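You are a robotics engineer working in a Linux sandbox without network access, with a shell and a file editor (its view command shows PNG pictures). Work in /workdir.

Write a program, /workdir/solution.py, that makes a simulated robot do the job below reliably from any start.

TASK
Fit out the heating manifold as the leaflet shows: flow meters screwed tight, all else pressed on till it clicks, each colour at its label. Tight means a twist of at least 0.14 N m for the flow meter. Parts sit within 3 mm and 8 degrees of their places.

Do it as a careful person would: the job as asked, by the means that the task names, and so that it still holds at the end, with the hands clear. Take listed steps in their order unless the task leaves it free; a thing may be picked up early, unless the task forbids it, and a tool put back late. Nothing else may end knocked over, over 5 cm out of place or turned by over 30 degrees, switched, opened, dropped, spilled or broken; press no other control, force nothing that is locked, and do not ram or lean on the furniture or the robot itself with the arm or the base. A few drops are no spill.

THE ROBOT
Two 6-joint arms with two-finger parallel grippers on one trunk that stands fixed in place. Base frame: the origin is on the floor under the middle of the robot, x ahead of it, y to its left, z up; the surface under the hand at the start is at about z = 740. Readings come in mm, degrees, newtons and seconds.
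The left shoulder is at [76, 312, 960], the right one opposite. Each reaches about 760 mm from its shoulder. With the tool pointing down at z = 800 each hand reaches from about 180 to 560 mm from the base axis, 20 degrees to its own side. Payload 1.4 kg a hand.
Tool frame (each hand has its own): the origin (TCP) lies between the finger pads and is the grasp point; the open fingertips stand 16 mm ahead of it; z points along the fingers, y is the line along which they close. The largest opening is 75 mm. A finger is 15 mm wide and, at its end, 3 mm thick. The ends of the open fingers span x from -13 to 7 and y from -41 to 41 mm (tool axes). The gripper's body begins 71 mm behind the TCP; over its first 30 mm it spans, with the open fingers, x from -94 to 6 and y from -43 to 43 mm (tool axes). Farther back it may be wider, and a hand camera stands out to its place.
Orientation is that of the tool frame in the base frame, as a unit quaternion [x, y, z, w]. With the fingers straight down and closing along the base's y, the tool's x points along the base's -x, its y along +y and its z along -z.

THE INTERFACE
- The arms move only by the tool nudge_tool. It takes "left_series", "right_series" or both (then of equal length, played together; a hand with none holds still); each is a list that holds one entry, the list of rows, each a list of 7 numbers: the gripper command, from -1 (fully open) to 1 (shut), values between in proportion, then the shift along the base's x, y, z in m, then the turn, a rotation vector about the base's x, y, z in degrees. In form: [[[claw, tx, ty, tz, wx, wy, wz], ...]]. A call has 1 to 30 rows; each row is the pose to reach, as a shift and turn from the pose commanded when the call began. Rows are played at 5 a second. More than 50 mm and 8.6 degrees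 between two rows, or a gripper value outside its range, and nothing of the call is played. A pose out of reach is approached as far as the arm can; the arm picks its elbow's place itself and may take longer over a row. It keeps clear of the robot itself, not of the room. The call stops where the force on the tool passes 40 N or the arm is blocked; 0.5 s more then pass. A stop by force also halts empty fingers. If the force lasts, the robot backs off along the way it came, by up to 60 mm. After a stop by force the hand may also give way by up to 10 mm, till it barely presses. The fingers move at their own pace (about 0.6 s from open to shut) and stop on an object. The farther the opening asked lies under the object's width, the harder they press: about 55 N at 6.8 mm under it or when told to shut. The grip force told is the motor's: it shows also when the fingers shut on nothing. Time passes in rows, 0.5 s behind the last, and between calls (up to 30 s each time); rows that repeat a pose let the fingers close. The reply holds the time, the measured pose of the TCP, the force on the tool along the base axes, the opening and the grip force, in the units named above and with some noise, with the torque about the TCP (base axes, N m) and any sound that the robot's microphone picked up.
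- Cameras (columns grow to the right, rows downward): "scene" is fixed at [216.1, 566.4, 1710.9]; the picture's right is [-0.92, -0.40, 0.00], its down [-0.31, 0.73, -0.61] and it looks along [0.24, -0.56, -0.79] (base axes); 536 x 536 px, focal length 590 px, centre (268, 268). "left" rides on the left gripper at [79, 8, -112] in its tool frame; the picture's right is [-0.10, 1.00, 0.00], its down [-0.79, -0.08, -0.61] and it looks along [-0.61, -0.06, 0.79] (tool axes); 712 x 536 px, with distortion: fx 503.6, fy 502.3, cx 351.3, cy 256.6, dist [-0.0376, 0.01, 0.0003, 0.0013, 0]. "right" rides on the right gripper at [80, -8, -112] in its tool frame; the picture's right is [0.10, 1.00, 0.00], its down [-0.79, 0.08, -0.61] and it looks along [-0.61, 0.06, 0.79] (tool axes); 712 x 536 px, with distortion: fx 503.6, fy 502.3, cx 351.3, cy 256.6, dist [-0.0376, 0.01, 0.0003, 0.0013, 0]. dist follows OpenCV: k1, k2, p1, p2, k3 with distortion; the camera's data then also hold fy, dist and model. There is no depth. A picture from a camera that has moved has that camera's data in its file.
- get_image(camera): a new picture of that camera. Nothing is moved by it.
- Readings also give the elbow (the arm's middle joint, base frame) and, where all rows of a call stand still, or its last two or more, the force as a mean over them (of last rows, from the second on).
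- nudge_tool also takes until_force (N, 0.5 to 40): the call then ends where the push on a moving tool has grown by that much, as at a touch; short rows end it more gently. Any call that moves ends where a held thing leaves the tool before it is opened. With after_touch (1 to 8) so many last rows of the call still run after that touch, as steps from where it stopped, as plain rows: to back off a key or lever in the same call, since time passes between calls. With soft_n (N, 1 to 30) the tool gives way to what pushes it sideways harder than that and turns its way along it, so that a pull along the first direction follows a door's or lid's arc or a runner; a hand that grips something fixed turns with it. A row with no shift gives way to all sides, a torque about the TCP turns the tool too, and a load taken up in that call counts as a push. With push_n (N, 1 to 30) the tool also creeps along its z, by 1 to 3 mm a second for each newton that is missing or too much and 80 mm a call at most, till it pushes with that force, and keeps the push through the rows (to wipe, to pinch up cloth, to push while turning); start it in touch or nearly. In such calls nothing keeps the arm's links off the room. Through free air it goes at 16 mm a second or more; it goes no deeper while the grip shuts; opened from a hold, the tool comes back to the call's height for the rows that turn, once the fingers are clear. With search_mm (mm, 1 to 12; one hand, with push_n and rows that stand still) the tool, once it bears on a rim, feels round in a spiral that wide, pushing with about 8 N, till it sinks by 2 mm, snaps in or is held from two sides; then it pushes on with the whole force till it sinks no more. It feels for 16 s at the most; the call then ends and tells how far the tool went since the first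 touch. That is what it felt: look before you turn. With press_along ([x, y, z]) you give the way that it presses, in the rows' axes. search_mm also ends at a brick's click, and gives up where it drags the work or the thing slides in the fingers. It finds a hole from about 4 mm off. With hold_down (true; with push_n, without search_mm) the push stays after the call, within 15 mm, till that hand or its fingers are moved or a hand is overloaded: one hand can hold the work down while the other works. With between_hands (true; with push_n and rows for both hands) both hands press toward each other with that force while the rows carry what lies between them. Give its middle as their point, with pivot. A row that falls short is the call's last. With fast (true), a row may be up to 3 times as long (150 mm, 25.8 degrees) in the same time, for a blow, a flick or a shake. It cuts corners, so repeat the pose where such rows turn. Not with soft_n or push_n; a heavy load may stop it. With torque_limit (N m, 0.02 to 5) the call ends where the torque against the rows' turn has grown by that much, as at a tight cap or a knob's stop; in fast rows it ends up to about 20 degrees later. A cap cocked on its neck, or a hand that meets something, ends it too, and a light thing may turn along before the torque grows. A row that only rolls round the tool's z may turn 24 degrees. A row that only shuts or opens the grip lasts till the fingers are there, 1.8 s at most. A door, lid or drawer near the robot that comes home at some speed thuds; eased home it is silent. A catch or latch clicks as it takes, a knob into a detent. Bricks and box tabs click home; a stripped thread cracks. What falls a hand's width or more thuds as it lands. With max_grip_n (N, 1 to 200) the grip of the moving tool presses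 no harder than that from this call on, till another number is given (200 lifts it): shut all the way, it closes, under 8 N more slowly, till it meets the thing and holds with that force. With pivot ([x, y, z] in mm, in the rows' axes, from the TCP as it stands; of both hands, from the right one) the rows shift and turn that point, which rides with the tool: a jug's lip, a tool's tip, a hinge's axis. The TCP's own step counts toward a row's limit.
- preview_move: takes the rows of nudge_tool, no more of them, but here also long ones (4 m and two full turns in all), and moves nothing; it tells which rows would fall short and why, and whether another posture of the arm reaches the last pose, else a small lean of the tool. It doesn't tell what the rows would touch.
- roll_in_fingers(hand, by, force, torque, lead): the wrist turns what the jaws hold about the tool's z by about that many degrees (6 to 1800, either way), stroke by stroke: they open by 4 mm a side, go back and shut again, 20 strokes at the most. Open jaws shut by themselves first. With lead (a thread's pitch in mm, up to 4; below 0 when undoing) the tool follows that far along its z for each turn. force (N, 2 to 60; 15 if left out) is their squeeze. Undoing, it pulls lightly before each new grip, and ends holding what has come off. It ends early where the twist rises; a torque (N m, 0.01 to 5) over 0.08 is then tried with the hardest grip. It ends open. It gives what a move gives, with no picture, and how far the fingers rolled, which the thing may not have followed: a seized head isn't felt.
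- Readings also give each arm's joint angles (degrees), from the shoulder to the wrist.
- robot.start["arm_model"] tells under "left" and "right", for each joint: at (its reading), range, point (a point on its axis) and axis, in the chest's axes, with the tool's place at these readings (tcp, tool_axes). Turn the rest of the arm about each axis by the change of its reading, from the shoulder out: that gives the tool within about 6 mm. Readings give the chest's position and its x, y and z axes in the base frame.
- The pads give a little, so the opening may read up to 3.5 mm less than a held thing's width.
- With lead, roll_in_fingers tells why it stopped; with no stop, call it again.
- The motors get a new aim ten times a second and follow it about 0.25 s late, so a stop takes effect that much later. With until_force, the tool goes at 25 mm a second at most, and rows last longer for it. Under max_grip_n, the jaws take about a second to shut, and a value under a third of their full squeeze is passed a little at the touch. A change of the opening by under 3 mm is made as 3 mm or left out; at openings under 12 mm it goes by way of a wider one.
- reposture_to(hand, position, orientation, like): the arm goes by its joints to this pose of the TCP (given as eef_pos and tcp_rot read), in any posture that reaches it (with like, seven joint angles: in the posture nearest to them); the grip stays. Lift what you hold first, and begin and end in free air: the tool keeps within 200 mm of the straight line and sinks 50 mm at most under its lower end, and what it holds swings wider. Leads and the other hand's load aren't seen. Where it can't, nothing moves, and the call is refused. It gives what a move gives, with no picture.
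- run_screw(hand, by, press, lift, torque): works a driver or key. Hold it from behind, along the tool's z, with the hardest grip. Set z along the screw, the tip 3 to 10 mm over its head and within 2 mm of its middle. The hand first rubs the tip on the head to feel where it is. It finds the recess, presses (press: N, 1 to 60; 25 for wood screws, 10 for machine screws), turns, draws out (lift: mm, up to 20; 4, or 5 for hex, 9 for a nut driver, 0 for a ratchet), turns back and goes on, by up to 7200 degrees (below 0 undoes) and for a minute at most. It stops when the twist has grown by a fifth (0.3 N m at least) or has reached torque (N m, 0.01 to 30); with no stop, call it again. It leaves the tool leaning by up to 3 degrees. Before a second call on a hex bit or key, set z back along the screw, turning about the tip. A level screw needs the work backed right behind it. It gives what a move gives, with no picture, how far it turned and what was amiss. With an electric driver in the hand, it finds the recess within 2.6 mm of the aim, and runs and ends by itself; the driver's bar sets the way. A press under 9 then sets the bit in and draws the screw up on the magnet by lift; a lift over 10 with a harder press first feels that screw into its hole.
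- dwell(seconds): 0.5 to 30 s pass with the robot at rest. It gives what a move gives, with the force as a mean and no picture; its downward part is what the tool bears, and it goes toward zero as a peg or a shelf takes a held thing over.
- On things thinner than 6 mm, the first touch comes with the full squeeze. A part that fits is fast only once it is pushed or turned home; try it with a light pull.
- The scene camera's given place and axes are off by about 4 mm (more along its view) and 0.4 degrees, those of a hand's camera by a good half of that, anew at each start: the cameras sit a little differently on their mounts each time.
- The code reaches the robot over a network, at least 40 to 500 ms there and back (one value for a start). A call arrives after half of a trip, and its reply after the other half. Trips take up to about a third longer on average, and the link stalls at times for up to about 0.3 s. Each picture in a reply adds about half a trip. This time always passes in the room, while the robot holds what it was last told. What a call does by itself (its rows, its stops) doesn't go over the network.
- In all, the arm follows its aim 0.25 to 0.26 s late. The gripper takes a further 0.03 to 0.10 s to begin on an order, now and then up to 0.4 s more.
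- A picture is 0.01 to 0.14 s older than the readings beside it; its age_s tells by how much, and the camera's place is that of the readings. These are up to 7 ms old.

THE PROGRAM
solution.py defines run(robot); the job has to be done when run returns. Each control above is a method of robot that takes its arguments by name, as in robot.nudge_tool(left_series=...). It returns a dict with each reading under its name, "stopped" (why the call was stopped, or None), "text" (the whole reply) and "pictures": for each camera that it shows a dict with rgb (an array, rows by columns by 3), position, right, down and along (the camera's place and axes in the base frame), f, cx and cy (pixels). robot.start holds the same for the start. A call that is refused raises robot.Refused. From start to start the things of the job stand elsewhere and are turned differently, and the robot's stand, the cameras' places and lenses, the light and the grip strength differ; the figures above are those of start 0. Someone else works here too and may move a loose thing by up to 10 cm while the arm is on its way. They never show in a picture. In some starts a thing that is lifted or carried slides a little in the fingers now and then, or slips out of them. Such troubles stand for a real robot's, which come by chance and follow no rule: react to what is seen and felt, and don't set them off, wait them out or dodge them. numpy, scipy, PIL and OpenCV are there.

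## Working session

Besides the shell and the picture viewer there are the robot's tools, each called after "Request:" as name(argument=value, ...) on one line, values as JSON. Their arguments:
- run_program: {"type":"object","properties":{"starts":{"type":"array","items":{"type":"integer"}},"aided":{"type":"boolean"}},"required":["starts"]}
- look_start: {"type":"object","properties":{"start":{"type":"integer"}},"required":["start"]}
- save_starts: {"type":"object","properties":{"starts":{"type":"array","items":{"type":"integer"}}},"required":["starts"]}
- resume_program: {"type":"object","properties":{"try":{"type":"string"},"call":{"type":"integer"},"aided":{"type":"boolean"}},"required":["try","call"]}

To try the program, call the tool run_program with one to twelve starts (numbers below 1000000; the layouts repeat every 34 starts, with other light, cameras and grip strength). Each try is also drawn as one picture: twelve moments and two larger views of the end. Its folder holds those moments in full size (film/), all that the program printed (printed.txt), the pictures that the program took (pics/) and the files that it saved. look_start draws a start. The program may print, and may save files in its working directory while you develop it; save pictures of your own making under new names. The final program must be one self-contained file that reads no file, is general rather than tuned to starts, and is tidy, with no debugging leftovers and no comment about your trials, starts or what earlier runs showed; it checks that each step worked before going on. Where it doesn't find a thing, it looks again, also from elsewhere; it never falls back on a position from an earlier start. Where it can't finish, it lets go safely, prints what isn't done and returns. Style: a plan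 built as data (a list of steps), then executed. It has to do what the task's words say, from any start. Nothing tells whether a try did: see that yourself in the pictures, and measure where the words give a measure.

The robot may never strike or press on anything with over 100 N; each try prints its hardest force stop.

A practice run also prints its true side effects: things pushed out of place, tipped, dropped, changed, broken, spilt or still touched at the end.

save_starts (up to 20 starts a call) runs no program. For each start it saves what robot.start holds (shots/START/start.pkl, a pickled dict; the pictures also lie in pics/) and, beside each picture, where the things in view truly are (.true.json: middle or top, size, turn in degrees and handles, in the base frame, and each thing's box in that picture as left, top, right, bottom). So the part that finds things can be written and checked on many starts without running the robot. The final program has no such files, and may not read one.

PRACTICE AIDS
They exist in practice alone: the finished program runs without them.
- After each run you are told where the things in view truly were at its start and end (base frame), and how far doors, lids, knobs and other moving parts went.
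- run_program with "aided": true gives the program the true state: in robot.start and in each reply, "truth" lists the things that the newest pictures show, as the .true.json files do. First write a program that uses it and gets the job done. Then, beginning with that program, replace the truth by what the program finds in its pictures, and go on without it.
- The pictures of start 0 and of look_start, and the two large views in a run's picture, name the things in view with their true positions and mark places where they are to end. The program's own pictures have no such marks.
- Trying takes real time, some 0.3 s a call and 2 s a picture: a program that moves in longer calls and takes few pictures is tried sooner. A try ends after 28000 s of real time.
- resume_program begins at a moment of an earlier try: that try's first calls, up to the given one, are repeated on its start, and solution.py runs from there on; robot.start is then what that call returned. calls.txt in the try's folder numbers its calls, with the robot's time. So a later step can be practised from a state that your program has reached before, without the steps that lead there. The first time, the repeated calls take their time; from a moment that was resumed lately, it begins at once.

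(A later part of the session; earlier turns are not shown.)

```bash
cd /workdir; ls; wc -l src/*.py dev/*.py; cat mk.sh; ls runs | tail -20
```

```text
anchor.py
ba.py
build.sh
dev
dev.txt
errfit.py
errfit2.py
exp1.py
fitman.py
kin.py
layouts.py
mk.sh
montage.py
ortho.py
pics
runs
sfm.py
shots
solution.py
src
start0
tmp
   164 src/a_geometry.py
    77 src/b_chain.py
   273 src/c_vision.py
   190 src/d_things.py
    75 src/e_calibration.py
   202 src/f_scene.py
   225 src/g_arm.py
   211 src/h_planning.py
   114 src/i_worker.py
   228 src/j_fitter.py
    36 src/k_plan.py
     6 dev/blk.py
    66 dev/common.py
    27 dev/exp10.py
    13 dev/exp11.py
    40 dev/exp2.py
    21 dev/exp3.py
    23 dev/exp4.py
    31 dev/exp5.py
    30 dev/exp6.py
    45 dev/exp7.py
    23 dev/exp8.py
    58 dev/exp9.py
    58 dev/fitparts.py
    76 dev/hooks.py
     7 dev/plays.py
    13 dev/show.py
    82 dev/skills0.py
    10 dev/t1.py
    13 dev/t10.py
    10 dev/t11.py
     5 dev/t2.py
    16 dev/t3.py
    12 dev/t4.py
    13 dev/t5.py
    24 dev/t6.py
    11 dev/t7.py
     7 dev/t8.py
     4 dev/t9.py
    21 dev/testcal.py
    14 dev/testlock.py
    36 dev/testplan.py
    20 dev/testspot.py
    14 dev/zoom.py
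  2644 total
#!/bin/bash
cd /workdir
if [ $# -eq 0 ]; then cat src/*.py | grep -v '^ *say(' > solution.py; else cat src/*.py "${@/#/dev/}" > solution.py; fi
python -c "
import ast;ast.parse(open('solution.py').read())"; python -m pyflakes solution.py 2>/dev/null | grep -i undefined
014_start0
014_start1
014_start2
014_start3
015_start0
015_start1
015_start2
015_start3
016_start0
017_start0
018_start0
018_start1
019_start0
019_start1
020_start0
020_start1
020_start2
020_start3
021_start2
021_start3
```

```bash
cd /workdir; cat src/a_geometry.py src/b_chain.py src/g_arm.py
```

```text
"""Fits out the heating manifold as its leaflet shows.

Lengths are in mm, angles in degrees, forces in N and torques in N m.  A pose
is a 4 x 4 matrix.  The "world" is the base frame as the hand cameras find it.
"""
import itertools
from contextlib import suppress
from dataclasses import dataclass
from functools import lru_cache

import cv2
import numpy as np
from scipy.optimize import least_squares, linear_sum_assignment
from scipy.spatial import ConvexHull
from scipy.spatial.transform import Rotation

TABLE = 740.0
UP = np.array([0.0, 0.0, 1.0])


class Trouble(Exception):
    """Something did not go as planned."""


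# ---------------------------------------------------------------- geometry

def spin(axis, angle):
    """Rotation matrix about the x (0), y (1) or z (2) axis."""
    c, s = np.cos(np.radians(angle)), np.sin(np.radians(angle))
    i, j = (axis + 1) % 3, (axis + 2) % 3
    m = np.eye(3)
    m[i, i], m[i, j], m[j, i], m[j, j] = c, -s, s, c
    return m


def pose(position=(0, 0, 0), rotation=None):
    m = np.eye(4)
    m[:3, 3] = position
    if rotation is not None:
        m[:3, :3] = rotation
    return m


def inverse(m):
    return pose(-m[:3, :3].T @ m[:3, 3], m[:3, :3].T)


def apply(m, points):
    return np.asarray(points, float) @ m[:3, :3].T + m[:3, 3]


def shifted(m, shift):
    return pose(m[:3, 3] + shift, m[:3, :3])


def raised(m, height):
    return shifted(m, height * UP)


def turn_matrix(turn):
    return cv2.Rodrigues(np.radians(np.asarray(turn, float)))[0]


def turn_vector(rotation):
    return Rotation.from_matrix(rotation).as_rotvec(degrees=True)


def moved(m, step):
    """The pose shifted by step[:3] and turned about its origin by step[3:]."""
    return pose(m[:3, 3] + step[:3], turn_matrix(step[3:6]) @ m[:3, :3])


def step_between(a, b):
    """The step for which moved(a, step) is b."""
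    return np.r_[b[:3, 3] - a[:3, 3], turn_vector(b[:3, :3] @ a[:3, :3].T)]


def upright(position, yaw=0.0):
    return pose(position, spin(2, yaw))


def yaw_of(m):
    return np.degrees(np.arctan2(m[1, 0], m[0, 0]))


def tilt_of(m):
    return np.degrees(np.arccos(np.clip(m[2, 2], -1, 1)))


def wrap(angle, period=360.0):
    return (angle + period / 2) % period - period / 2


def unit(v):
    return v / (np.linalg.norm(v, axis=-1, keepdims=True) + 1e-12)


def gap_xy(a, b):
    """Distance between two poses as seen from above."""
    return np.linalg.norm(a[:2, 3] - b[:2, 3])


def hand_axes(yaw, lean):
    """Tool axes: fingers down, closing level, tips leaning ahead along yaw."""
    return spin(2, yaw) @ spin(1, 180 - lean)


def ring(radius, z, count):
    a = np.arange(count) * 2 * np.pi / count
    return np.c_[radius * np.cos(a), radius * np.sin(a), np.full(count, z)]


def grid(xs, ys, zs):
    return np.stack(np.meshgrid(xs, ys, zs), -1).reshape(-1, 3).astype(float)


FACES = 18


def solid(corners):
    """A convex solid, as FACES half-spaces: rows (n, d) with n.x + d <= 0."""
    planes = ConvexHull(np.asarray(corners, float)).equations
    planes = planes[np.unique(planes.round(4), axis=0, return_index=True)[1]]
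    return np.resize(planes, (FACES, 4))


def block(xs, ys, zs):
    return solid(list(itertools.product(xs, ys, zs)))


def frustum(r0, z0, r1, z1):
    return solid(np.r_[ring(r0, z0, FACES - 2), ring(r1, z1, FACES - 2)])


def placed(solids, m):
    return np.asarray(solids) @ inverse(m)


def heights_over(solids, points):
    """Signed distance of each point from each face: solids x faces x points."""
    return solids[..., :3] @ points.T + solids[..., 3:]


def clearance(solids, points):
    """About the least distance between the points and the solids."""
    middle = points.mean(0, keepdims=True)
    reach = np.linalg.norm(points - middle, axis=1).max()
    near = solids[heights_over(solids, middle).max(1)[:, 0] < reach + 30]
    return heights_over(near, points).max(1).min(initial=30.0)


def hidden(solids, points, eye, swell=-0.3):
    """Which points lie behind one of the solids, as seen from the eye."""
    if not len(points):
        return np.zeros(0, bool)
    there = heights_over(solids, eye[None]) - swell
    box = np.array(list(itertools.product(*zip(points.min(0), points.max(0)))))
    between = ~((there > 0) & (heights_over(solids, box) > swell)).all(2).any(1)
    here, there = heights_over(solids[between], points) - swell, there[between]
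    crossing = here / (here - there + 1e-9)
    enter = np.where(here > 0, np.where(there > 0, 2.0, crossing), 0.0).max(1)
    leave = np.where((there > 0) & (here <= 0), crossing, 1.0).min(1)
    return (enter < leave).any(0)



# -------------------------------------------------------------- kinematics

class Chain:
    """One arm as it is drawn.  Joint vectors hold its six real joints."""

    LOW = np.array([-148.0, -88, 14, -88, 2, -118])
    HIGH = np.array([173.0, 118, 175, 88, 178, 118])
    LINKS = np.array([(20, 0, 0), (0, 0, 264), (-60, 0, 245), (0, 0, 74),
                      (0, 0, 0), (44, 0, 166.3)])
    AXES = (2, 1, 1, 1, 0, 2)
    ZERO = np.array([0, 0, 0, 0, 90, 0])
    STIFFNESS = np.radians([80, 80, 80, 10, 10, 10])    # N m per degree

    def __init__(self, side):
        hand = 1 if side == "left" else -1
        self.root = np.array([60.0, 300 * hand, 960])
        self.sense = np.array([-hand, 1, 1, 1, -hand, -hand])

    def forward(self, q):
        """The tool's pose, and the place and the axis of each joint."""
        point, axes = self.root, np.eye(3)
        places, hinges = np.zeros((6, 3)), np.zeros((6, 3))
        for j, angle in enumerate((q - self.ZERO) * self.sense):
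            places[j], hinges[j] = point, axes[:, self.AXES[j]] * self.sense[j]
            axes = axes @ spin(self.AXES[j], angle)
            point = point + axes @ self.LINKS[j]
        return pose(point, axes), places, hinges

    def tool(self, q):
        return self.forward(q)[0]

    def jacobian(self, q, point=(0, 0, 0)):
        """The step of a point of the tool for one degree of each joint."""
        tool, places, hinges = self.forward(q)
        levers = apply(tool, point) - places
        return np.vstack([np.radians(np.cross(hinges, levers)).T, hinges.T])

    def joints(self, tool):
        """The joint angles for a tool pose, or None if it is out of reach."""
        x, y, z = tool[:3, 3] - tool[:3, :3] @ self.LINKS[5] - self.root
        bearing = np.degrees(np.arctan2(y, x))
        m = spin(2, -bearing) @ tool[:3, :3]
        pitch = np.arctan2(m[0, 2], m[2, 2]) % (2 * np.pi)
        upper, wrist = self.LINKS[1, 2], self.LINKS[3, 2]
        fore = np.linalg.norm(self.LINKS[2])
        out = np.hypot(x, y) - self.LINKS[0, 0] - wrist * np.sin(pitch)
        up = z - wrist * np.cos(pitch)
        cosine = (out**2 + up**2 - upper**2 - fore**2) / (2 * upper * fore)
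        if abs(cosine) > 1:
            return None
        bend = np.arccos(cosine)
        shoulder = np.arctan2(out, up) - np.arctan2(
            fore * np.sin(bend), upper + fore * cosine)
        elbow = bend + np.arctan2(-self.LINKS[2, 0], self.LINKS[2, 2])
        q = self.ZERO + self.sense * np.degrees([
            np.radians(bearing), shoulder, elbow, pitch - shoulder - elbow,
            -np.arcsin(np.clip(m[1, 2], -1, 1)), np.arctan2(m[1, 0], m[1, 1])])
        return q if (q >= self.LOW).all() and (q <= self.HIGH).all() else None

    def weight_torques(self, q):
        """What the arm's own weight asks of each joint, roughly."""
        tool, places, hinges = self.forward(q)
        masses = [(1.4, (places[1] + places[2]) / 2, 1),
                  (1.0, (places[2] + places[3]) / 2, 2), (0.45, places[3], 2),
                  (0.4, places[4], 3),
                  (0.8, places[4] + tool[:3, :3] @ (10, 0, 60), 5)]
        moments = sum(kg * (centre - places) * (np.arange(6) <= last)[:, None]
                      for kg, centre, last in masses)
        torques = (hinges * np.cross(moments, -0.00981 * UP)).sum(1)
        return torques * (1, 1, 1, 1, 2, 1)

    def slack(self, q):
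        """How far the joints are from their limits and a stretched elbow."""
        return min((q - self.LOW - (0, 0, 10, 0, 0, 0)).min(),
                   (self.HIGH - q).min())


# ------------------------------------------------------------------ an arm

class Arm:
    """Drives one soft arm by its true joint angles, the "links"."""

    # The aim has to lead each joint by this many degrees to make it move,
    # and by more for each N m of weight that the joint bears.
    FRICTION = np.array([0.27, 0.35, 0.4, 0.65, 0.58, 0.52])
    LOAD_FRICTION = np.array([0, 0.1, 0.1, 0.3, 0.1, 0])
    TRIMMERS = [1, 3, 4]    # the shoulder and two of the wrist do the fine work
    PARKED = np.array([-36.0, 5, 94, 78, 90, -20])

    def __init__(self, robot, side):
        self.robot, self.side = robot, side
        self.chain = Chain(side)
        self.calibration = Calibration(self.chain)
        self.friction, self.sag = np.ones(6), np.array([0, 0, -0.25, 0, 0, 0])
        self.opening = WIDEST
        self.held = self.in_hand = None     # a part, and its pose in the tool
        self.grip = None
        self.sounds = ""
        self.read(robot.start)
        self.aim = self.q

    def read(self, reply):
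        """Takes over a reply's readings; the TCP's sharpens the joints'."""
        q = np.delete(np.array(reply[f"{self.side}_joint angles"], float), 2)
        slopes = self.chain.jacobian(q)[:3]
        miss = reply[f"{self.side}_eef_pos"] - self.chain.tool(q)[:3, 3]
        self.q = q + slopes.T @ np.linalg.solve(slopes @ slopes.T + 8 * np.eye(3), miss)
        self.gap = float(reply[f"{self.side}_finger_gap"])
        self.reply = reply

    @property
    def links(self):
        return self.q + self.calibration.errors(self.q, self.q - self.aim)

    @property
    def tool(self):
        return self.tool_at(self.links)

    def tool_at(self, links):
        return self.calibration.base @ self.chain.tool(links)

    def links_for(self, tool):
        return self.chain.joints(inverse(self.calibration.base) @ tool)

    def bearing(self, point):
        """The yaw of the line from the shoulder to a point."""
        x, y, _ = point - apply(self.calibration.base, self.chain.root)
        return np.degrees(np.arctan2(y, x))

    def slopes(self, links, point=(0, 0, 0)):
        turn = np.kron(np.eye(2), self.calibration.base[:3, :3])
        return turn @ self.chain.jacobian(links, point)

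    def lag_under(self, links, load, point):
        """How far the joints yield to a force and a torque on the tool."""
        load = np.r_[load, np.zeros(6 - len(load))]
        torques = self.slopes(links, point).T @ (load * np.repeat([0.18 / np.pi, 1], 3))
        return torques / Chain.STIFFNESS

    def aim_for(self, links, way=0, load=(), point=(0, 0, 0)):
        """The aim that brings the joints there, as they move that way and
        the point of the tool bears that load."""
        lag = self.lag_under(links, load, point) if len(load) else np.zeros(6)
        q = links - self.calibration.values[:6]
        q = links - self.calibration.errors(q, lag)
        return q - lag + self.sag + self.drag(q) * way

    def drag(self, q):
        bearing = self.LOAD_FRICTION * abs(self.chain.weight_torques(q))
        return self.friction * (self.FRICTION + bearing)

    def play(self, aims, **options):
        """Plays joint aims as rows; tells why the robot stopped, if it did."""
        rows, last = [], self.aim
        for aim in np.clip(aims, Chain.LOW + 1, Chain.HIGH - 1):
            step = step_between(self.chain.tool(last), self.chain.tool(aim))
            count = int(max(np.linalg.norm(step[:3]) / 36, np.linalg.norm(step[3:]) / 7,
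                            abs(aim - last).max() / 7)) + 1
            rows += list(np.linspace(last, aim, count + 1)[1:])
            last = aim
        self.sounds = ""
        claw = 1 - 2 * self.opening / WIDEST
        for first in range(0, len(rows), 30):
            start, batch = self.chain.tool(self.aim), rows[first:first + 30]
            steps = [step_between(start, self.chain.tool(aim)) for aim in batch]
            series = [[[claw, *(s[:3] / 1000), *s[3:]] for s in steps]]
            self.read(self.robot.nudge_tool(**{f"{self.side}_series": series}, **options))
            self.sounds += self.reply["text"].lower()
            self.aim, stopped = batch[-1], self.reply["stopped"]
            if stopped or "out of reach" in self.sounds:
                self.take_new_aim()
                return stopped or "out of reach"
        return None

    def take_new_aim(self):
        """After a stop, makes the pose that the arm has the commanded one."""
        if "is now the measured one" not in self.sounds:
            with suppress(self.robot.Refused):
                self.read(self.robot.reposture_to(
                    hand=self.side, position=self.reply[f"{self.side}_eef_pos"],
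                    orientation=self.reply[f"{self.side}_tcp_rot"]))
        self.aim = self.q

    def aims_along(self, path, loads=None, point=(0, 0, 0)):
        ways = np.clip(np.diff([self.links, *path], axis=0) / 0.08, -1, 1)
        loads = [()] * len(path) if loads is None else loads
        return [self.aim_for(*row, point) for row in zip(path, ways, loads)]

    def follow(self, path, rest=2):
        """Moves through free air, and learns the joints' friction from it."""
        trail = np.array([self.links, *path])
        aims = self.aims_along(path)
        stopped = self.play(aims + aims[-1:] * rest)
        if stopped:
            raise Trouble(f"the {self.side} arm was stopped: {stopped}")
        way = np.sign(trail[-1] - trail[-2])
        sliding = (abs(trail[-1] - trail[-2]) > 0.1) & (way * (trail[-1] - trail[-4:][0]) > 0.8)
        miss = np.clip(trail[-1] - self.links, -1, 1) * sliding
        self.sag += 0.2 * miss
        self.friction = np.clip(self.friction + 0.15 * miss * way, 0.7, 1.3)

    def slide(self, tool, pitch=12.0):
        """Moves along a straight line, as far as the arm reaches."""
        start = self.tool
        step = step_between(start, tool)
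        count = int(max(np.linalg.norm(step[:3]), 3 * np.linalg.norm(step[3:])) / pitch) + 1
        path = (self.links_for(moved(start, step * (n + 1) / count)) for n in range(count))
        path = list(itertools.takewhile(lambda links: links is not None, path))
        if path:
            self.follow(path)

    def trim(self, point, target):
        """The move of the trimming joints that brings the tool's point to the
        target, and how far each of them carries it."""
        slopes = self.slopes(self.links, point)[:3]
        move = np.zeros(6)
        move[self.TRIMMERS] = np.linalg.solve(slopes[:, self.TRIMMERS],
                                              target - apply(self.tool, point))
        return move, abs(move) * np.linalg.norm(slopes, axis=0)

    def settle(self, point, target, within):
        """Trims the wrist till the shoulder alone would bring the point to the
        target.  A wobble that dies away frees the joints of their friction."""
        for _ in range(5):
            move, far = self.trim(point, target)
            off = far > (0, np.inf, 0, within, within, 0)
            if not off.any():
                return
            goal, drag = self.links + move * off, self.drag(self.q)
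            aim = np.where(off, self.aim_for(goal), self.aim)
            swings = np.linspace(drag + 1.2, 0.4 * drag, 16) * off
            if self.play([aim + (-1)**n * swing for n, swing in enumerate(swings)] + [aim]):
                raise Trouble(f"the {self.side} arm was stopped")
            self.sag += 0.5 * (goal - self.links) * off

    def lower(self, point, target):
        """Lowers the point towards the target by the shoulder alone."""
        shoulder = np.arange(6) == 1
        move = self.trim(point, target)[0] * shoulder
        path = self.links + move * np.array([0, 0.2, 0.4, 0.6, 0.8, 1, 1])[:, None]
        self.play([np.where(shoulder, self.aim_for(links, np.sign(move)), self.aim)
                   for links in path])

    def close_in(self, point, target, within):
        """Brings the point to a target that lies just under it."""
        self.settle(point, target, within)
        for _ in range(2):
            if abs(apply(self.tool, point)[2] - target[2]) > within:
                self.lower(point, target)

    def push(self, tool, point, force):
        """Presses the point down with that force, and eases off again."""
        links = self.links_for(tool)
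        shares = (0.25, 0.4, 0.55, 0.7, 0.85, 1, 1, 1, 0.7, 0.4, 0.1, 0)
        return self.play([self.aim_for(links, 0, share * force * UP, point)
                          for share in shares])

    def twist(self, path, point):
        """Turns along the path, bearing down a little; tells the twist felt."""
        aims = self.aims_along(path, [2 * UP] * len(path), point)
        if self.play(aims + aims[-1:]):
            raise Trouble(f"the {self.side} arm was stopped")
        return self.reply[f"{self.side}_ft_torque"][2]

    def relax(self):
        self.play([self.aim_for(self.links)] * 2)

    def set_fingers(self, opening, **options):
        self.opening = min(opening, WIDEST)
        self.play([self.aim] * 2, **options)

    def grips(self, width):
        return -4.5 < self.gap - width < 2.5

    @property
    def part_pose(self):
        return self.tool @ self.in_hand

    def tool_for(self, where, yaw):
        """The tool's pose, at about that yaw, that stands the held part there."""
        level = inverse(self.in_hand)
        turn = yaw - np.degrees(np.arctan2(-level[0, 1], level[1, 1]))
        if self.held.kind.symmetry:
            turn += wrap(yaw_of(where) - turn, self.held.kind.symmetry)
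        return upright(where[:3, 3], turn) @ level

    def cloud(self, opening=None):
        points = hand_cloud(round(max(self.opening, self.gap) if opening is None else opening))
        if self.held:
            points = np.vstack([points, apply(self.in_hand, self.held.kind.cloud)])
        return points

    def look(self):
        picture = self.robot.get_image(camera=self.side)["pictures"][self.side]
        told = pose(picture["position"],
                    np.c_[picture["right"], picture["down"], picture["along"]])
        self.sight = (self.q, self.calibration.terms(self.q, self.q - self.aim),
                      inverse(self.chain.tool(self.q)) @ told)
        return View(picture, self.calibration.camera(*self.sight)[0],
                    placed(finger_solids(self.gap), self.tool))
```

```bash
cd /workdir; cat src/c_vision.py src/d_things.py
```

```text
# ------------------------------------------------------------------ vision

# The ranges of hue, of saturation, of brightness, and of the brightness as a
# share of that of the surroundings.
ANY = (0, 999)
COLOURS = {
    "red": ((340, 372), (0.42, 1), (25, 999), ANY),
    "pink": ((335, 380), (0.14, 0.7), (60, 999), ANY),
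    "orange": ((14, 35), (0.5, 1), (60, 999), ANY),
    "yellow": ((38, 64), (0.48, 1), (60, 999), ANY),
    "green": ((85, 160), (0.28, 1), (30, 999), ANY),
    "blue": ((198, 236), (0.42, 1), (30, 999), ANY),
    "purple": ((250, 305), (0.28, 1), (30, 999), ANY),
    "brass": ((22, 62), (0.45, 1), (20, 999), ANY),
    "white": (ANY, (0, 0.22), (80, 999), (0.95, 9)),
    "grey": (ANY, (0, 0.38), (55, 999), (0.8, 9)),
    "black": (ANY, (0, 0.55), (0, 110), (0, 0.75)),
}


@dataclass
class Shape:
    """What a thing looks like and what room it takes, in its own frame."""
    edges: np.ndarray       # rows of a point and the way the edge runs there
    cones: list             # (r0, z0, r1, z1), whose sides show as outlines
    solids: np.ndarray
    marks: list             # (colour names, points that show one of them)
    piece: tuple = None     # the size of the pieces that a large thing is sought in

    def outline(self, eye):
        rows = [self.edges]
        bearing, far = np.arctan2(eye[1], eye[0]), np.hypot(eye[0], eye[1])
        for r0, z0, r1, z1 in self.cones:
            cosine = (r0 + (r1 - r0) * (eye[2] - z0) / (z1 - z0)) / far
            if abs(cosine) < 0.95:
                for a in bearing + np.array([1, -1]) * np.arccos(cosine):
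                    way = np.array([np.cos(a), np.sin(a), 0])
                    rows.append(line(r0 * way + z0 * UP, r1 * way + z1 * UP))
        return np.vstack(rows)

    def spots(self, rotation, places, eye):
        """Each mark's names, and its points for the thing at each place.
        The marks of a round thing are turned so that their x faces the eye."""
        axes = rotation.T
        if self.cones:
            side = unit(np.cross(axes[2], eye - places))
            axes = np.stack(np.broadcast_arrays(np.cross(side, axes[2]), side, axes[2]), 1)
        return [(names, places[:, None] + points @ axes) for names, points in self.marks]


def arcs(*rings):
    """Points on the near side of rings, each given as (radius, z)."""
    return np.vstack([ring(radius, z, 12)[[-2, -1, 0, 1, 2]] for radius, z in rings])


def line(start, end, pitch=2.0):
    start, end = np.array(start, float), np.array(end, float)
    count = max(1, int(np.linalg.norm(end - start) / pitch))
    along = (np.arange(count)[:, None] + 0.75) / (count + 0.5)
    return np.c_[start + along * (end - start),
                 np.tile(unit(end - start), (count, 1))]


def loop(corners, pitch=2.0):
    return np.vstack([line(a, b, pitch)
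                      for a, b in zip(corners, np.roll(corners, -1, 0))])


def circle(radius, z, x=0.0, y=0.0, pitch=2.5):
    ways = ring(1, 0, max(8, int(2 * np.pi * radius / pitch)))
    return np.c_[ways * radius + (x, y, z), np.cross(UP, ways)]


def freedom(x=0, y=0, z=0, tilt=0, yaw=0, axes=np.eye(3)):
    """How far a guessed pose may be off, as columns of steps."""
    return np.kron(np.eye(2), axes) * (x, y, z, tilt, tilt, yaw)


@dataclass
class Fit:
    pose: np.ndarray
    support: float = 0.0            # how much of the outline was found, 0 to 1
    count: int = 0                  # how many of its points were in view
    stray: float = 0.0              # how far from the guess, in its freedoms
    information: np.ndarray = None  # what the picture tells about the step


class View:
    """A hand camera's picture, with the camera's pose in the world."""

    GRIPPER_ROWS = 0.22     # the bottom of each picture shows the grey gripper

    def __init__(self, picture, camera, fingers):
        self.pose, self.fingers = camera, fingers
        self.focal = np.array([picture["f"], picture.get("fy", picture["f"])])
        self.centre = np.array([picture["cx"], picture["cy"]])
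        self.distortion = picture.get("dist", np.zeros(5))
        rgb = picture["rgb"].astype(np.float32)
        height, width = rgb.shape[:2]
        self.size = np.array([width, height * (1 - self.GRIPPER_ROWS)])
        grey = rgb[-30:, width // 3:2 * width // 3].mean((0, 1))
        self.rgb = cv2.GaussianBlur(rgb * (grey.mean() / grey)**0.6, (0, 0), 0.7)
        soft = cv2.GaussianBlur(self.rgb, (0, 0), 0.9)
        hue, saturation, value = cv2.split(cv2.cvtColor(soft, cv2.COLOR_RGB2HSV))
        self.tones = hue, saturation, value, value / (cv2.blur(value, (91, 91)) + 1)
        du, dv = (cv2.Sobel(soft, -1, *way) / 8 for way in ((1, 0), (0, 1)))
        self.slopes = np.dstack(
            [(du * du).sum(2), (du * dv).sum(2), (dv * dv).sum(2)])
        self.masks = {}

    @property
    def eye(self):
        return self.pose[:3, 3]

    def move_to(self, camera):
        self.fingers = placed(self.fingers, camera @ inverse(self.pose))
        self.pose = camera

    def project(self, points):
        local = (points - self.eye) @ self.pose[:3, :3]
        flat = local[..., :2] / np.maximum(local[..., 2:], 1e-3)
        x, y = np.moveaxis(np.clip(flat, -1.5, 1.5), -1, 0)
        k1, k2, p1, p2, k3 = self.distortion
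        r2 = x * x + y * y
        gain = 1 + r2 * (k1 + r2 * (k2 + r2 * k3))
        return self.centre + self.focal * np.stack(
            [x * gain + 2 * p1 * x * y + p2 * (r2 + 2 * x * x),
             y * gain + p1 * (r2 + 2 * y * y) + 2 * p2 * x * y], -1)

    def frames(self, points):
        pixels = self.project(points)
        return ((pixels > 4) & (pixels < self.size - 5)).all(1)

    def sees(self, points, solids):
        """Which points are in the picture and not behind anything."""
        seen = self.frames(points)
        seen[seen] = ~hidden(self.fingers, points[seen], self.eye, 1.5)
        seen[seen] = ~hidden(solids, points[seen], self.eye)
        return seen

    @staticmethod
    def sample(image, pixels):
        flat = pixels.reshape(len(pixels), -1, 2).astype(np.float32)
        values = np.concatenate([
            cv2.remap(image, flat[i:i + 30000], None, cv2.INTER_LINEAR)
            for i in range(0, len(flat), 30000)])
        return values.reshape(pixels.shape[:-1] + image.shape[2:])

    def mask(self, name):
        if name not in self.masks:
            (low, high), *ranges = COLOURS[name]
            found = (self.tones[0] - low) % 360 <= high - low
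            for tone, (low, high) in zip(self.tones[1:], ranges):
                found &= (tone >= low) & (tone <= high)
            found[int(self.size[1]):] = False
            self.masks[name] = found.astype(np.float32)
        return self.masks[name]

    def share(self, names, points):
        """The share of the points (last but one axis) with such a colour."""
        mask = np.max([self.mask(name) for name in names], 0)
        return self.sample(mask, self.project(points)).mean(-1)

    def colour_scores(self, shape, rotation, places):
        """How well the shape's colours show, for it standing at each place."""
        return np.array([self.share(*mark)
                         for mark in shape.spots(rotation, places, self.eye)])

    def shown_colours(self, shape, where, others):
        """For each mark in view, the colour it shows best and how well."""
        shown = {}
        marks = shape.spots(where[:3, :3], where[None, :3, 3], self.eye)
        for index, (names, (points,)) in enumerate(marks):
            seen = self.sees(points, others)
            if seen.mean() >= 0.5:
                shown[index] = max((self.share([name], points[seen]), name)
                                   for name in names)
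        return shown

    def edge_strength(self, pixels, normals):
        """0 to 1: how clear an edge with that normal shows at each pixel."""
        uu, uv, vv = np.moveaxis(self.sample(self.slopes, pixels), -1, 0)
        u, v = np.moveaxis(normals, -1, 0)
        across = np.maximum(uu * u * u + 2 * uv * u * v + vv * v * v, 0)
        along = np.maximum(uu + vv - across, 0)
        clear = np.maximum(np.sqrt(across) - 1.5 * np.sqrt(along) - 0.7, 0)
        return clear / (clear + 2.5)

    def nearest_edges(self, pixels, normals, reach):
        """How far along its normal each pixel's edge lies, and its weight."""
        steps = np.arange(-reach - 1, reach + 1.1, 0.5)
        spots = pixels[:, None] + steps[:, None] * normals[:, None]
        aside = normals[:, None, ::-1] * (1, -1)
        colours = sum(self.sample(self.rgb, spots + k * aside)
                      for k in (-1, 0, 1)) / 3
        rise = np.linalg.norm(colours[:, 3:] - colours[:, :-3], axis=2)
        steps = (steps[4:-1] + steps[1:-4]) / 2
        before, peak, after = rise[:, :-2], rise[:, 1:-1], rise[:, 2:]
        height = peak * (peak >= before) * (peak >= after)
        best = (np.sqrt(height) * np.exp(-0.5 * (steps / reach)**2)).argmax(1)
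        at = np.arange(len(pixels)), best
        fine = (before - after)[at] / ((before + after - 2 * peak)[at] - 1e-6)
        return (steps[best] + np.clip(fine, -1, 1) / 4,
                np.clip((height[at] - 4) / 12, 0, 1))

    def trace(self, shape, where, others=None):
        """The outline's points, pixels and normals: all that face the camera,
        or, given the other things' solids, those that are in view."""
        rows = shape.outline(apply(inverse(where), self.eye))
        points = apply(where, rows[:, :3])
        seen = ~hidden(placed(shape.solids, where), points, self.eye)
        if others is not None:
            seen[seen] = self.sees(points[seen], others)
        points, ways = points[seen], rows[seen, 3:] @ where[:3, :3].T
        pixels = self.project(points)
        ways = unit(self.project(points + 0.1 * ways) - pixels)
        return points, pixels, ways[:, ::-1] * (1, -1)

    def sweep(self, pixels, normals, reach, pieces):
        """Shifts each piece of an outline to where it lies best on the edges,
        and tells how far that takes each pixel along its normal."""
        span = np.arange(-reach, reach + 0.1, 1.0 if reach < 9 else 1.5)
        shifts = np.array(list(itertools.product(span, span)))
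        strength = self.edge_strength(pixels + shifts[:, None], normals)
        strength *= 1 - 0.15 * (shifts**2).sum(1, keepdims=True) / reach**2
        offsets = np.zeros(len(pixels))
        for piece in np.unique(pieces):
            own = pieces == piece
            offsets[own] = normals[own] @ shifts[strength[:, own].sum(1).argmax()]
        return offsets

    def fit(self, shape, guess, free, others, sweep=0, pivot=None):
        """Lays the shape's outline on the picture's edges.

        free holds the guess's freedoms, as steps about the pivot, and sweep
        tells by how many pixels it may be off."""
        pivot = pose(guess[:3, 3] if pivot is None else pivot)
        amounts, where = np.zeros(free.shape[1]), guess
        rounds = [("whole", sweep)] * (sweep > 0)
        if sweep > 12:
            rounds += [("pieces", 14), ("pieces", 7)] if shape.piece else [("whole", 6)]
        rounds += [("points", reach) for reach in (4, 3, 2, 1.5, 1.5)]
        for manner, reach in rounds:
            points, pixels, normals = self.trace(shape, where, others)
            if len(points) < 12:
                return Fit(guess)
            if manner == "points":
                offsets, weights = self.nearest_edges(pixels, normals, reach)
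            else:
                pieces = np.zeros(len(points))
                if manner == "pieces":
                    pieces = apply(inverse(where), points) // shape.piece @ (50, 1, 0)
                offsets = self.sweep(pixels, normals, reach, pieces)
                weights = np.ones(len(points))
            scale = reach / 2.5
            pulls = np.stack([((self.project(points + 0.01 * way) - pixels)
                               * normals).sum(1) / 0.01 for way in np.eye(3)], 1)
            levers = points - pivot[:3, 3] - (free @ amounts)[:3]
            slopes = np.c_[pulls, np.radians(np.cross(levers, pulls))]
            rows, change = slopes @ free, np.zeros(len(amounts))
            for loose in (3, 2, 1, 1):
                misses = (offsets - rows @ change) / (scale * loose)
                trust = weights / (1 + misses**2)**2 / max(1.0, scale)**2
                change = np.linalg.solve(
                    rows.T * trust @ rows + np.eye(len(amounts)),
                    rows.T * trust @ offsets - amounts)
            amounts = amounts + change
            where = moved(pivot, free @ amounts) @ inverse(pivot) @ guess
        spots = pixels + normals * (rows @ change)[:, None]
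        return Fit(where, self.edge_strength(spots, normals).mean(), len(points),
                   np.linalg.norm(amounts), slopes.T * trust @ slopes)


# ------------------------------------------------------------ the gripper

# a finger's sections: z in the tool frame, x from, x to, thickness
FINGER = [(17, -5, 6.5, 2.5), (0, -20, 7, 6.5), (-20, -39, 7, 14),
          (-40, -62, 7, 26), (-50, -88, 7, 31), (-64, -88, 7, 31)]
WIDEST = 75.0


def finger_solids(gap):
    return np.array([
        solid([(x, side * (gap / 2 + y), z) for z, x0, x1, thick in pair
               for x in (x0, x1) for y in (0, thick)])
        for side in (1, -1) for pair in zip(FINGER, FINGER[1:])])


@lru_cache
def hand_cloud(gap):
    """Points on the fingers, the gripper's body, the wrist and the camera."""
    sections = np.array(FINGER[::-1], float)
    points = []
    for z in np.r_[17:-42:-4.5, -50, -64]:
        x0, x1, thick = (np.interp(z, sections[:, 0], sections[:, i])
                         for i in (1, 2, 3))
        points += [(x, side * (gap / 2 + y), z) for side in (1, -1)
                   for x in np.linspace(x0, x1, 3 + int((x1 - x0) / 9))
                   for y in (0, thick)]
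    points += list(itertools.product(
        np.linspace(-94, 7, 8), np.linspace(-47, 47, 9), (-62, -90)))
    points += list(itertools.product(
        np.linspace(54, 104, 5), np.linspace(-32, 32, 6), (-92, -116, -142)))
    return np.vstack([points] + [ring(34, z, 12) + (-44, 0, 0)
                                 for z in range(-105, -210, -25)])


# ------------------------------------------------------------ the manifold

# The world's origin lies under the manifold, midway between its four circuits.
FLOW_X, RETURN_X = -50.0, 50.0
FLOW_TOP, RETURN_TOP = 815.5, 851.0         # the rims of the sockets
CIRCUITS = (82.5, 27.5, -27.5, -82.5)
STEM_Y, GAUGE_Y, VENT_Y = 202.5, 142.5, -137.5
BARS = {"red": (FLOW_X, FLOW_TOP), "blue": (RETURN_X, RETURN_TOP)}
ROOM_COLOURS = ("green", "yellow", "purple", "orange")


def label_corners(x, top, y, width, height):
    return np.array([(x - 18.6, y + a * width / 2, top - 31 + b * height / 2)
                     for a, b in ((1, 1), (-1, 1), (-1, -1), (1, -1))])


def label_spots(corners):
    """Points on a label, clear of its lettering."""
    middle = corners.mean(0)
    return middle + 0.8 * (loop(corners, 9)[:, :3] - middle)


ROOM_LABELS = [label_corners(RETURN_X, RETURN_TOP, y, 44.2, 22.2)
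               for y in CIRCUITS]


def manifold_shape(rooms):
    """rooms holds the colours that each circuit's label may have."""
    edges = [loop(corners, 4) for corners in ROOM_LABELS]
    marks = list(zip(rooms, map(label_spots, ROOM_LABELS)))
    solids = []
    for colour, (x, top) in BARS.items():
        corners = label_corners(x, top, GAUGE_Y, 46.2, 16.4)
        edges.append(loop(corners, 4))
        marks.append(((colour,), label_spots(corners)))
        marks.append((("brass",), line((x, -150, top - 13), (x, 160, top - 13), 25)[:, :3]))
        sockets = [(GAUGE_Y, 10, 5.6), (VENT_Y, 13, 8.8)]
        sockets += [(y, 13.3, 9.4) if x == FLOW_X else (y, 14.5, 0) for y in CIRCUITS]
        for y, outer, inner in sockets:
            rim = top if inner else top - 1.5
            edges += [circle(r, rim, x, y, 4) for r in (outer, inner) if r]
            solids.append(placed(frustum(outer, top - 14, outer, rim - 0.3), pose((x, y, 0))))
        edges.append(circle(10.5, top - 10.5, x, STEM_Y, 4))
        solids += [
            block((x - 18, x + 18), (-172, 175), (top - 49, top - 14)),
            block((x - 15, x + 15), (175, 250), (top - 47, top - 15)),
            block((x - 3, x + 3), (STEM_Y - 5, STEM_Y + 5), (top - 15, top + 1.5))]
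    return Shape(np.vstack(edges), [], np.array(solids), marks, (100, 55, 1000))




# --------------------------------------------------------------- the parts

RACK_TOP = TABLE + 18.5
RACK_SIDE = 230.0           # the rack is looked for beyond this y


@dataclass(frozen=True)
class Grip:
    """Where the pads take a part."""
    width: float
    height: float           # of the pads' grasp point over the part's foot
    pad: float              # that point's z in the tool frame
    lowest: float           # the fingertips stay this high over the foot
    turns: tuple = ()       # the tool's yaws on the part, where not any will do
    worth: float = 0.0      # below 0 for a grip that is second best


@dataclass(eq=False)
class Kind:
    """One kind of part.  Its frame has the origin at its foot and z up."""
    name: str
    shape: Shape
    grips: tuple
    radius: float
    height: float
    support: float          # the least support that a true sighting has
    rim: float              # how high over its seat it can first catch
    bite: float             # how high over its seat it rests once it is in
    spigot: float = 0.0     # how much of it is sunk when it stands in the rack
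    colours: tuple = ()     # what it comes in, as shown by its first mark
    symmetry: float = 0.0   # the least turn that looks alike; 0 if it is round

    @property
    def cloud(self):
        return np.vstack([ring(self.radius, z, 8) for z in (0, self.height)])


def turned_shape(cones, circles, marks):
    return Shape(np.vstack([circle(*c) for c in circles]), cones,
                 np.array([frustum(*c) for c in cones]), marks)


def handle_shape():
    hub = [(-7.3, -9.2), (7.3, -9.2), (7.3, 9.2), (-7.3, 9.2)]
    wing = [(9.2, 6.1), (27.5, 11.1), (27.5, 22), (18.7, 22), (9.2, 16.2)]
    edges = [loop([(x, y, z) for x, y in hub]) for z in (0, 16.9)]
    edges += [line((x, y, 0), (x, y, 16.9)) for x, y in hub]
    solids = [block((-7.3, 7.3), (-9.2, 9.2), (0, 16.9))]
    for side in (1, -1):
        faces = [[(x, side * y, z) for y, z in wing] for x in (-3, 3)]
        edges += [line(a, b) for face in faces for a, b in zip(face, face[1:])]
        edges.append(line(faces[0][2], faces[1][2]))
        solids.append(solid(faces[0] + faces[1]))
    spots = np.r_[grid((-5, 5), (-7, 7), (2, 15)), grid(0, (-25, -17, 17, 25), (12, 19))]
    return Shape(np.vstack(edges), [], np.array(solids), [(tuple(BARS), spots)])


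METER = Kind(
    "flow meter",
    turned_shape(
        [(7, 0, 7, 11.5), (12.7, 11.5, 12.7, 27.2), (7.9, 27.2, 7.9, 58)],
        [(7, 0), (12.6, 11.7), (7.9, 27.4)],
        [(("black",), arcs((11.5, 16), (11.5, 23), (10.5, 27))),
         (("pink",), ring(3, 52, 6))]),
    (Grip(25, 21, 9, 15),), 12.7, 60, 0.42, rim=11, bite=5, spigot=11.5)
COLLAR = Kind(
    "lock collar",
    turned_shape(
        [(17, 0.3, 17, 21.2)], [(17, 0.3), (17, 21.2), (8.5, 21.2)],
        [(("red",), np.r_[ring(13.5, 21, 10), arcs((15.5, 5))])]),
    (Grip(33, 13, 8, 3),), 17, 21, 0.55, rim=33, bite=2)
HEAD = Kind(
    "valve head",
    turned_shape(
        [(19.1, 0, 19.1, 13), (20.9, 15.3, 20.9, 47.6), (20.9, 47.6, 17.9, 51.7)],
        [(19.1, 0), (20.9, 15.3), (20.9, 19.4), (20.9, 25.3), (17.9, 51.7), (8, 51.7)],
        [(ROOM_COLOURS, arcs((19.5, 33), (19.5, 42), (13, 52))),
         (("white",), ring(4, 52, 6))]),
    (Grip(41.5, 38, 5, 20), Grip(41.5, 42, 9, 20)), 21, 52, 0.4, rim=13, bite=6,
    colours=ROOM_COLOURS)
GAUGE = Kind(
    "thermometer",
    turned_shape(
        [(4.5, 0, 4.5, 11.8), (20, 11.8, 20, 23.8)],
        [(4.5, 0), (20, 11.8), (20, 23.8), (17.1, 25)],
        [(tuple(BARS), arcs((19.5, 16), (19.5, 21))), (("white",), ring(10, 25, 10))]),
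    (Grip(39.5, 20, 10, 13),), 20, 25, 0.55, rim=11.5, bite=6, spigot=11.8,
    colours=tuple(BARS), symmetry=360)
HANDLE = Kind(
    "wing handle", handle_shape(),
    (Grip(14.5, 11, 10, 2.5, (90, -90)), Grip(55, 17, 9, 4, (0, 180), -8)),
    28, 23, 0.38, rim=13, bite=3, colours=tuple(BARS), symmetry=180)
VENT = Kind(
    "air vent",
    turned_shape(
        [(7, 0, 7, 11.7), (15.9, 11.7, 15.9, 45.2), (15.9, 45.2, 12.9, 49.2),
         (4.8, 49.2, 4.8, 56.4)],
        [(7, 0), (15.9, 11.7), (12.9, 49.2), (4.8, 49.2), (4.8, 56.4)],
        [(("grey",), np.r_[ring(10.5, 49, 10), arcs((14.5, 38))]),
         (("black",), ring(2, 54, 5))]),
    (Grip(31.5, 33, 4, 14), Grip(31.5, 39, 9, 14)), 16, 57, 0.42, rim=11.5, bite=6,
    spigot=11.7)
```

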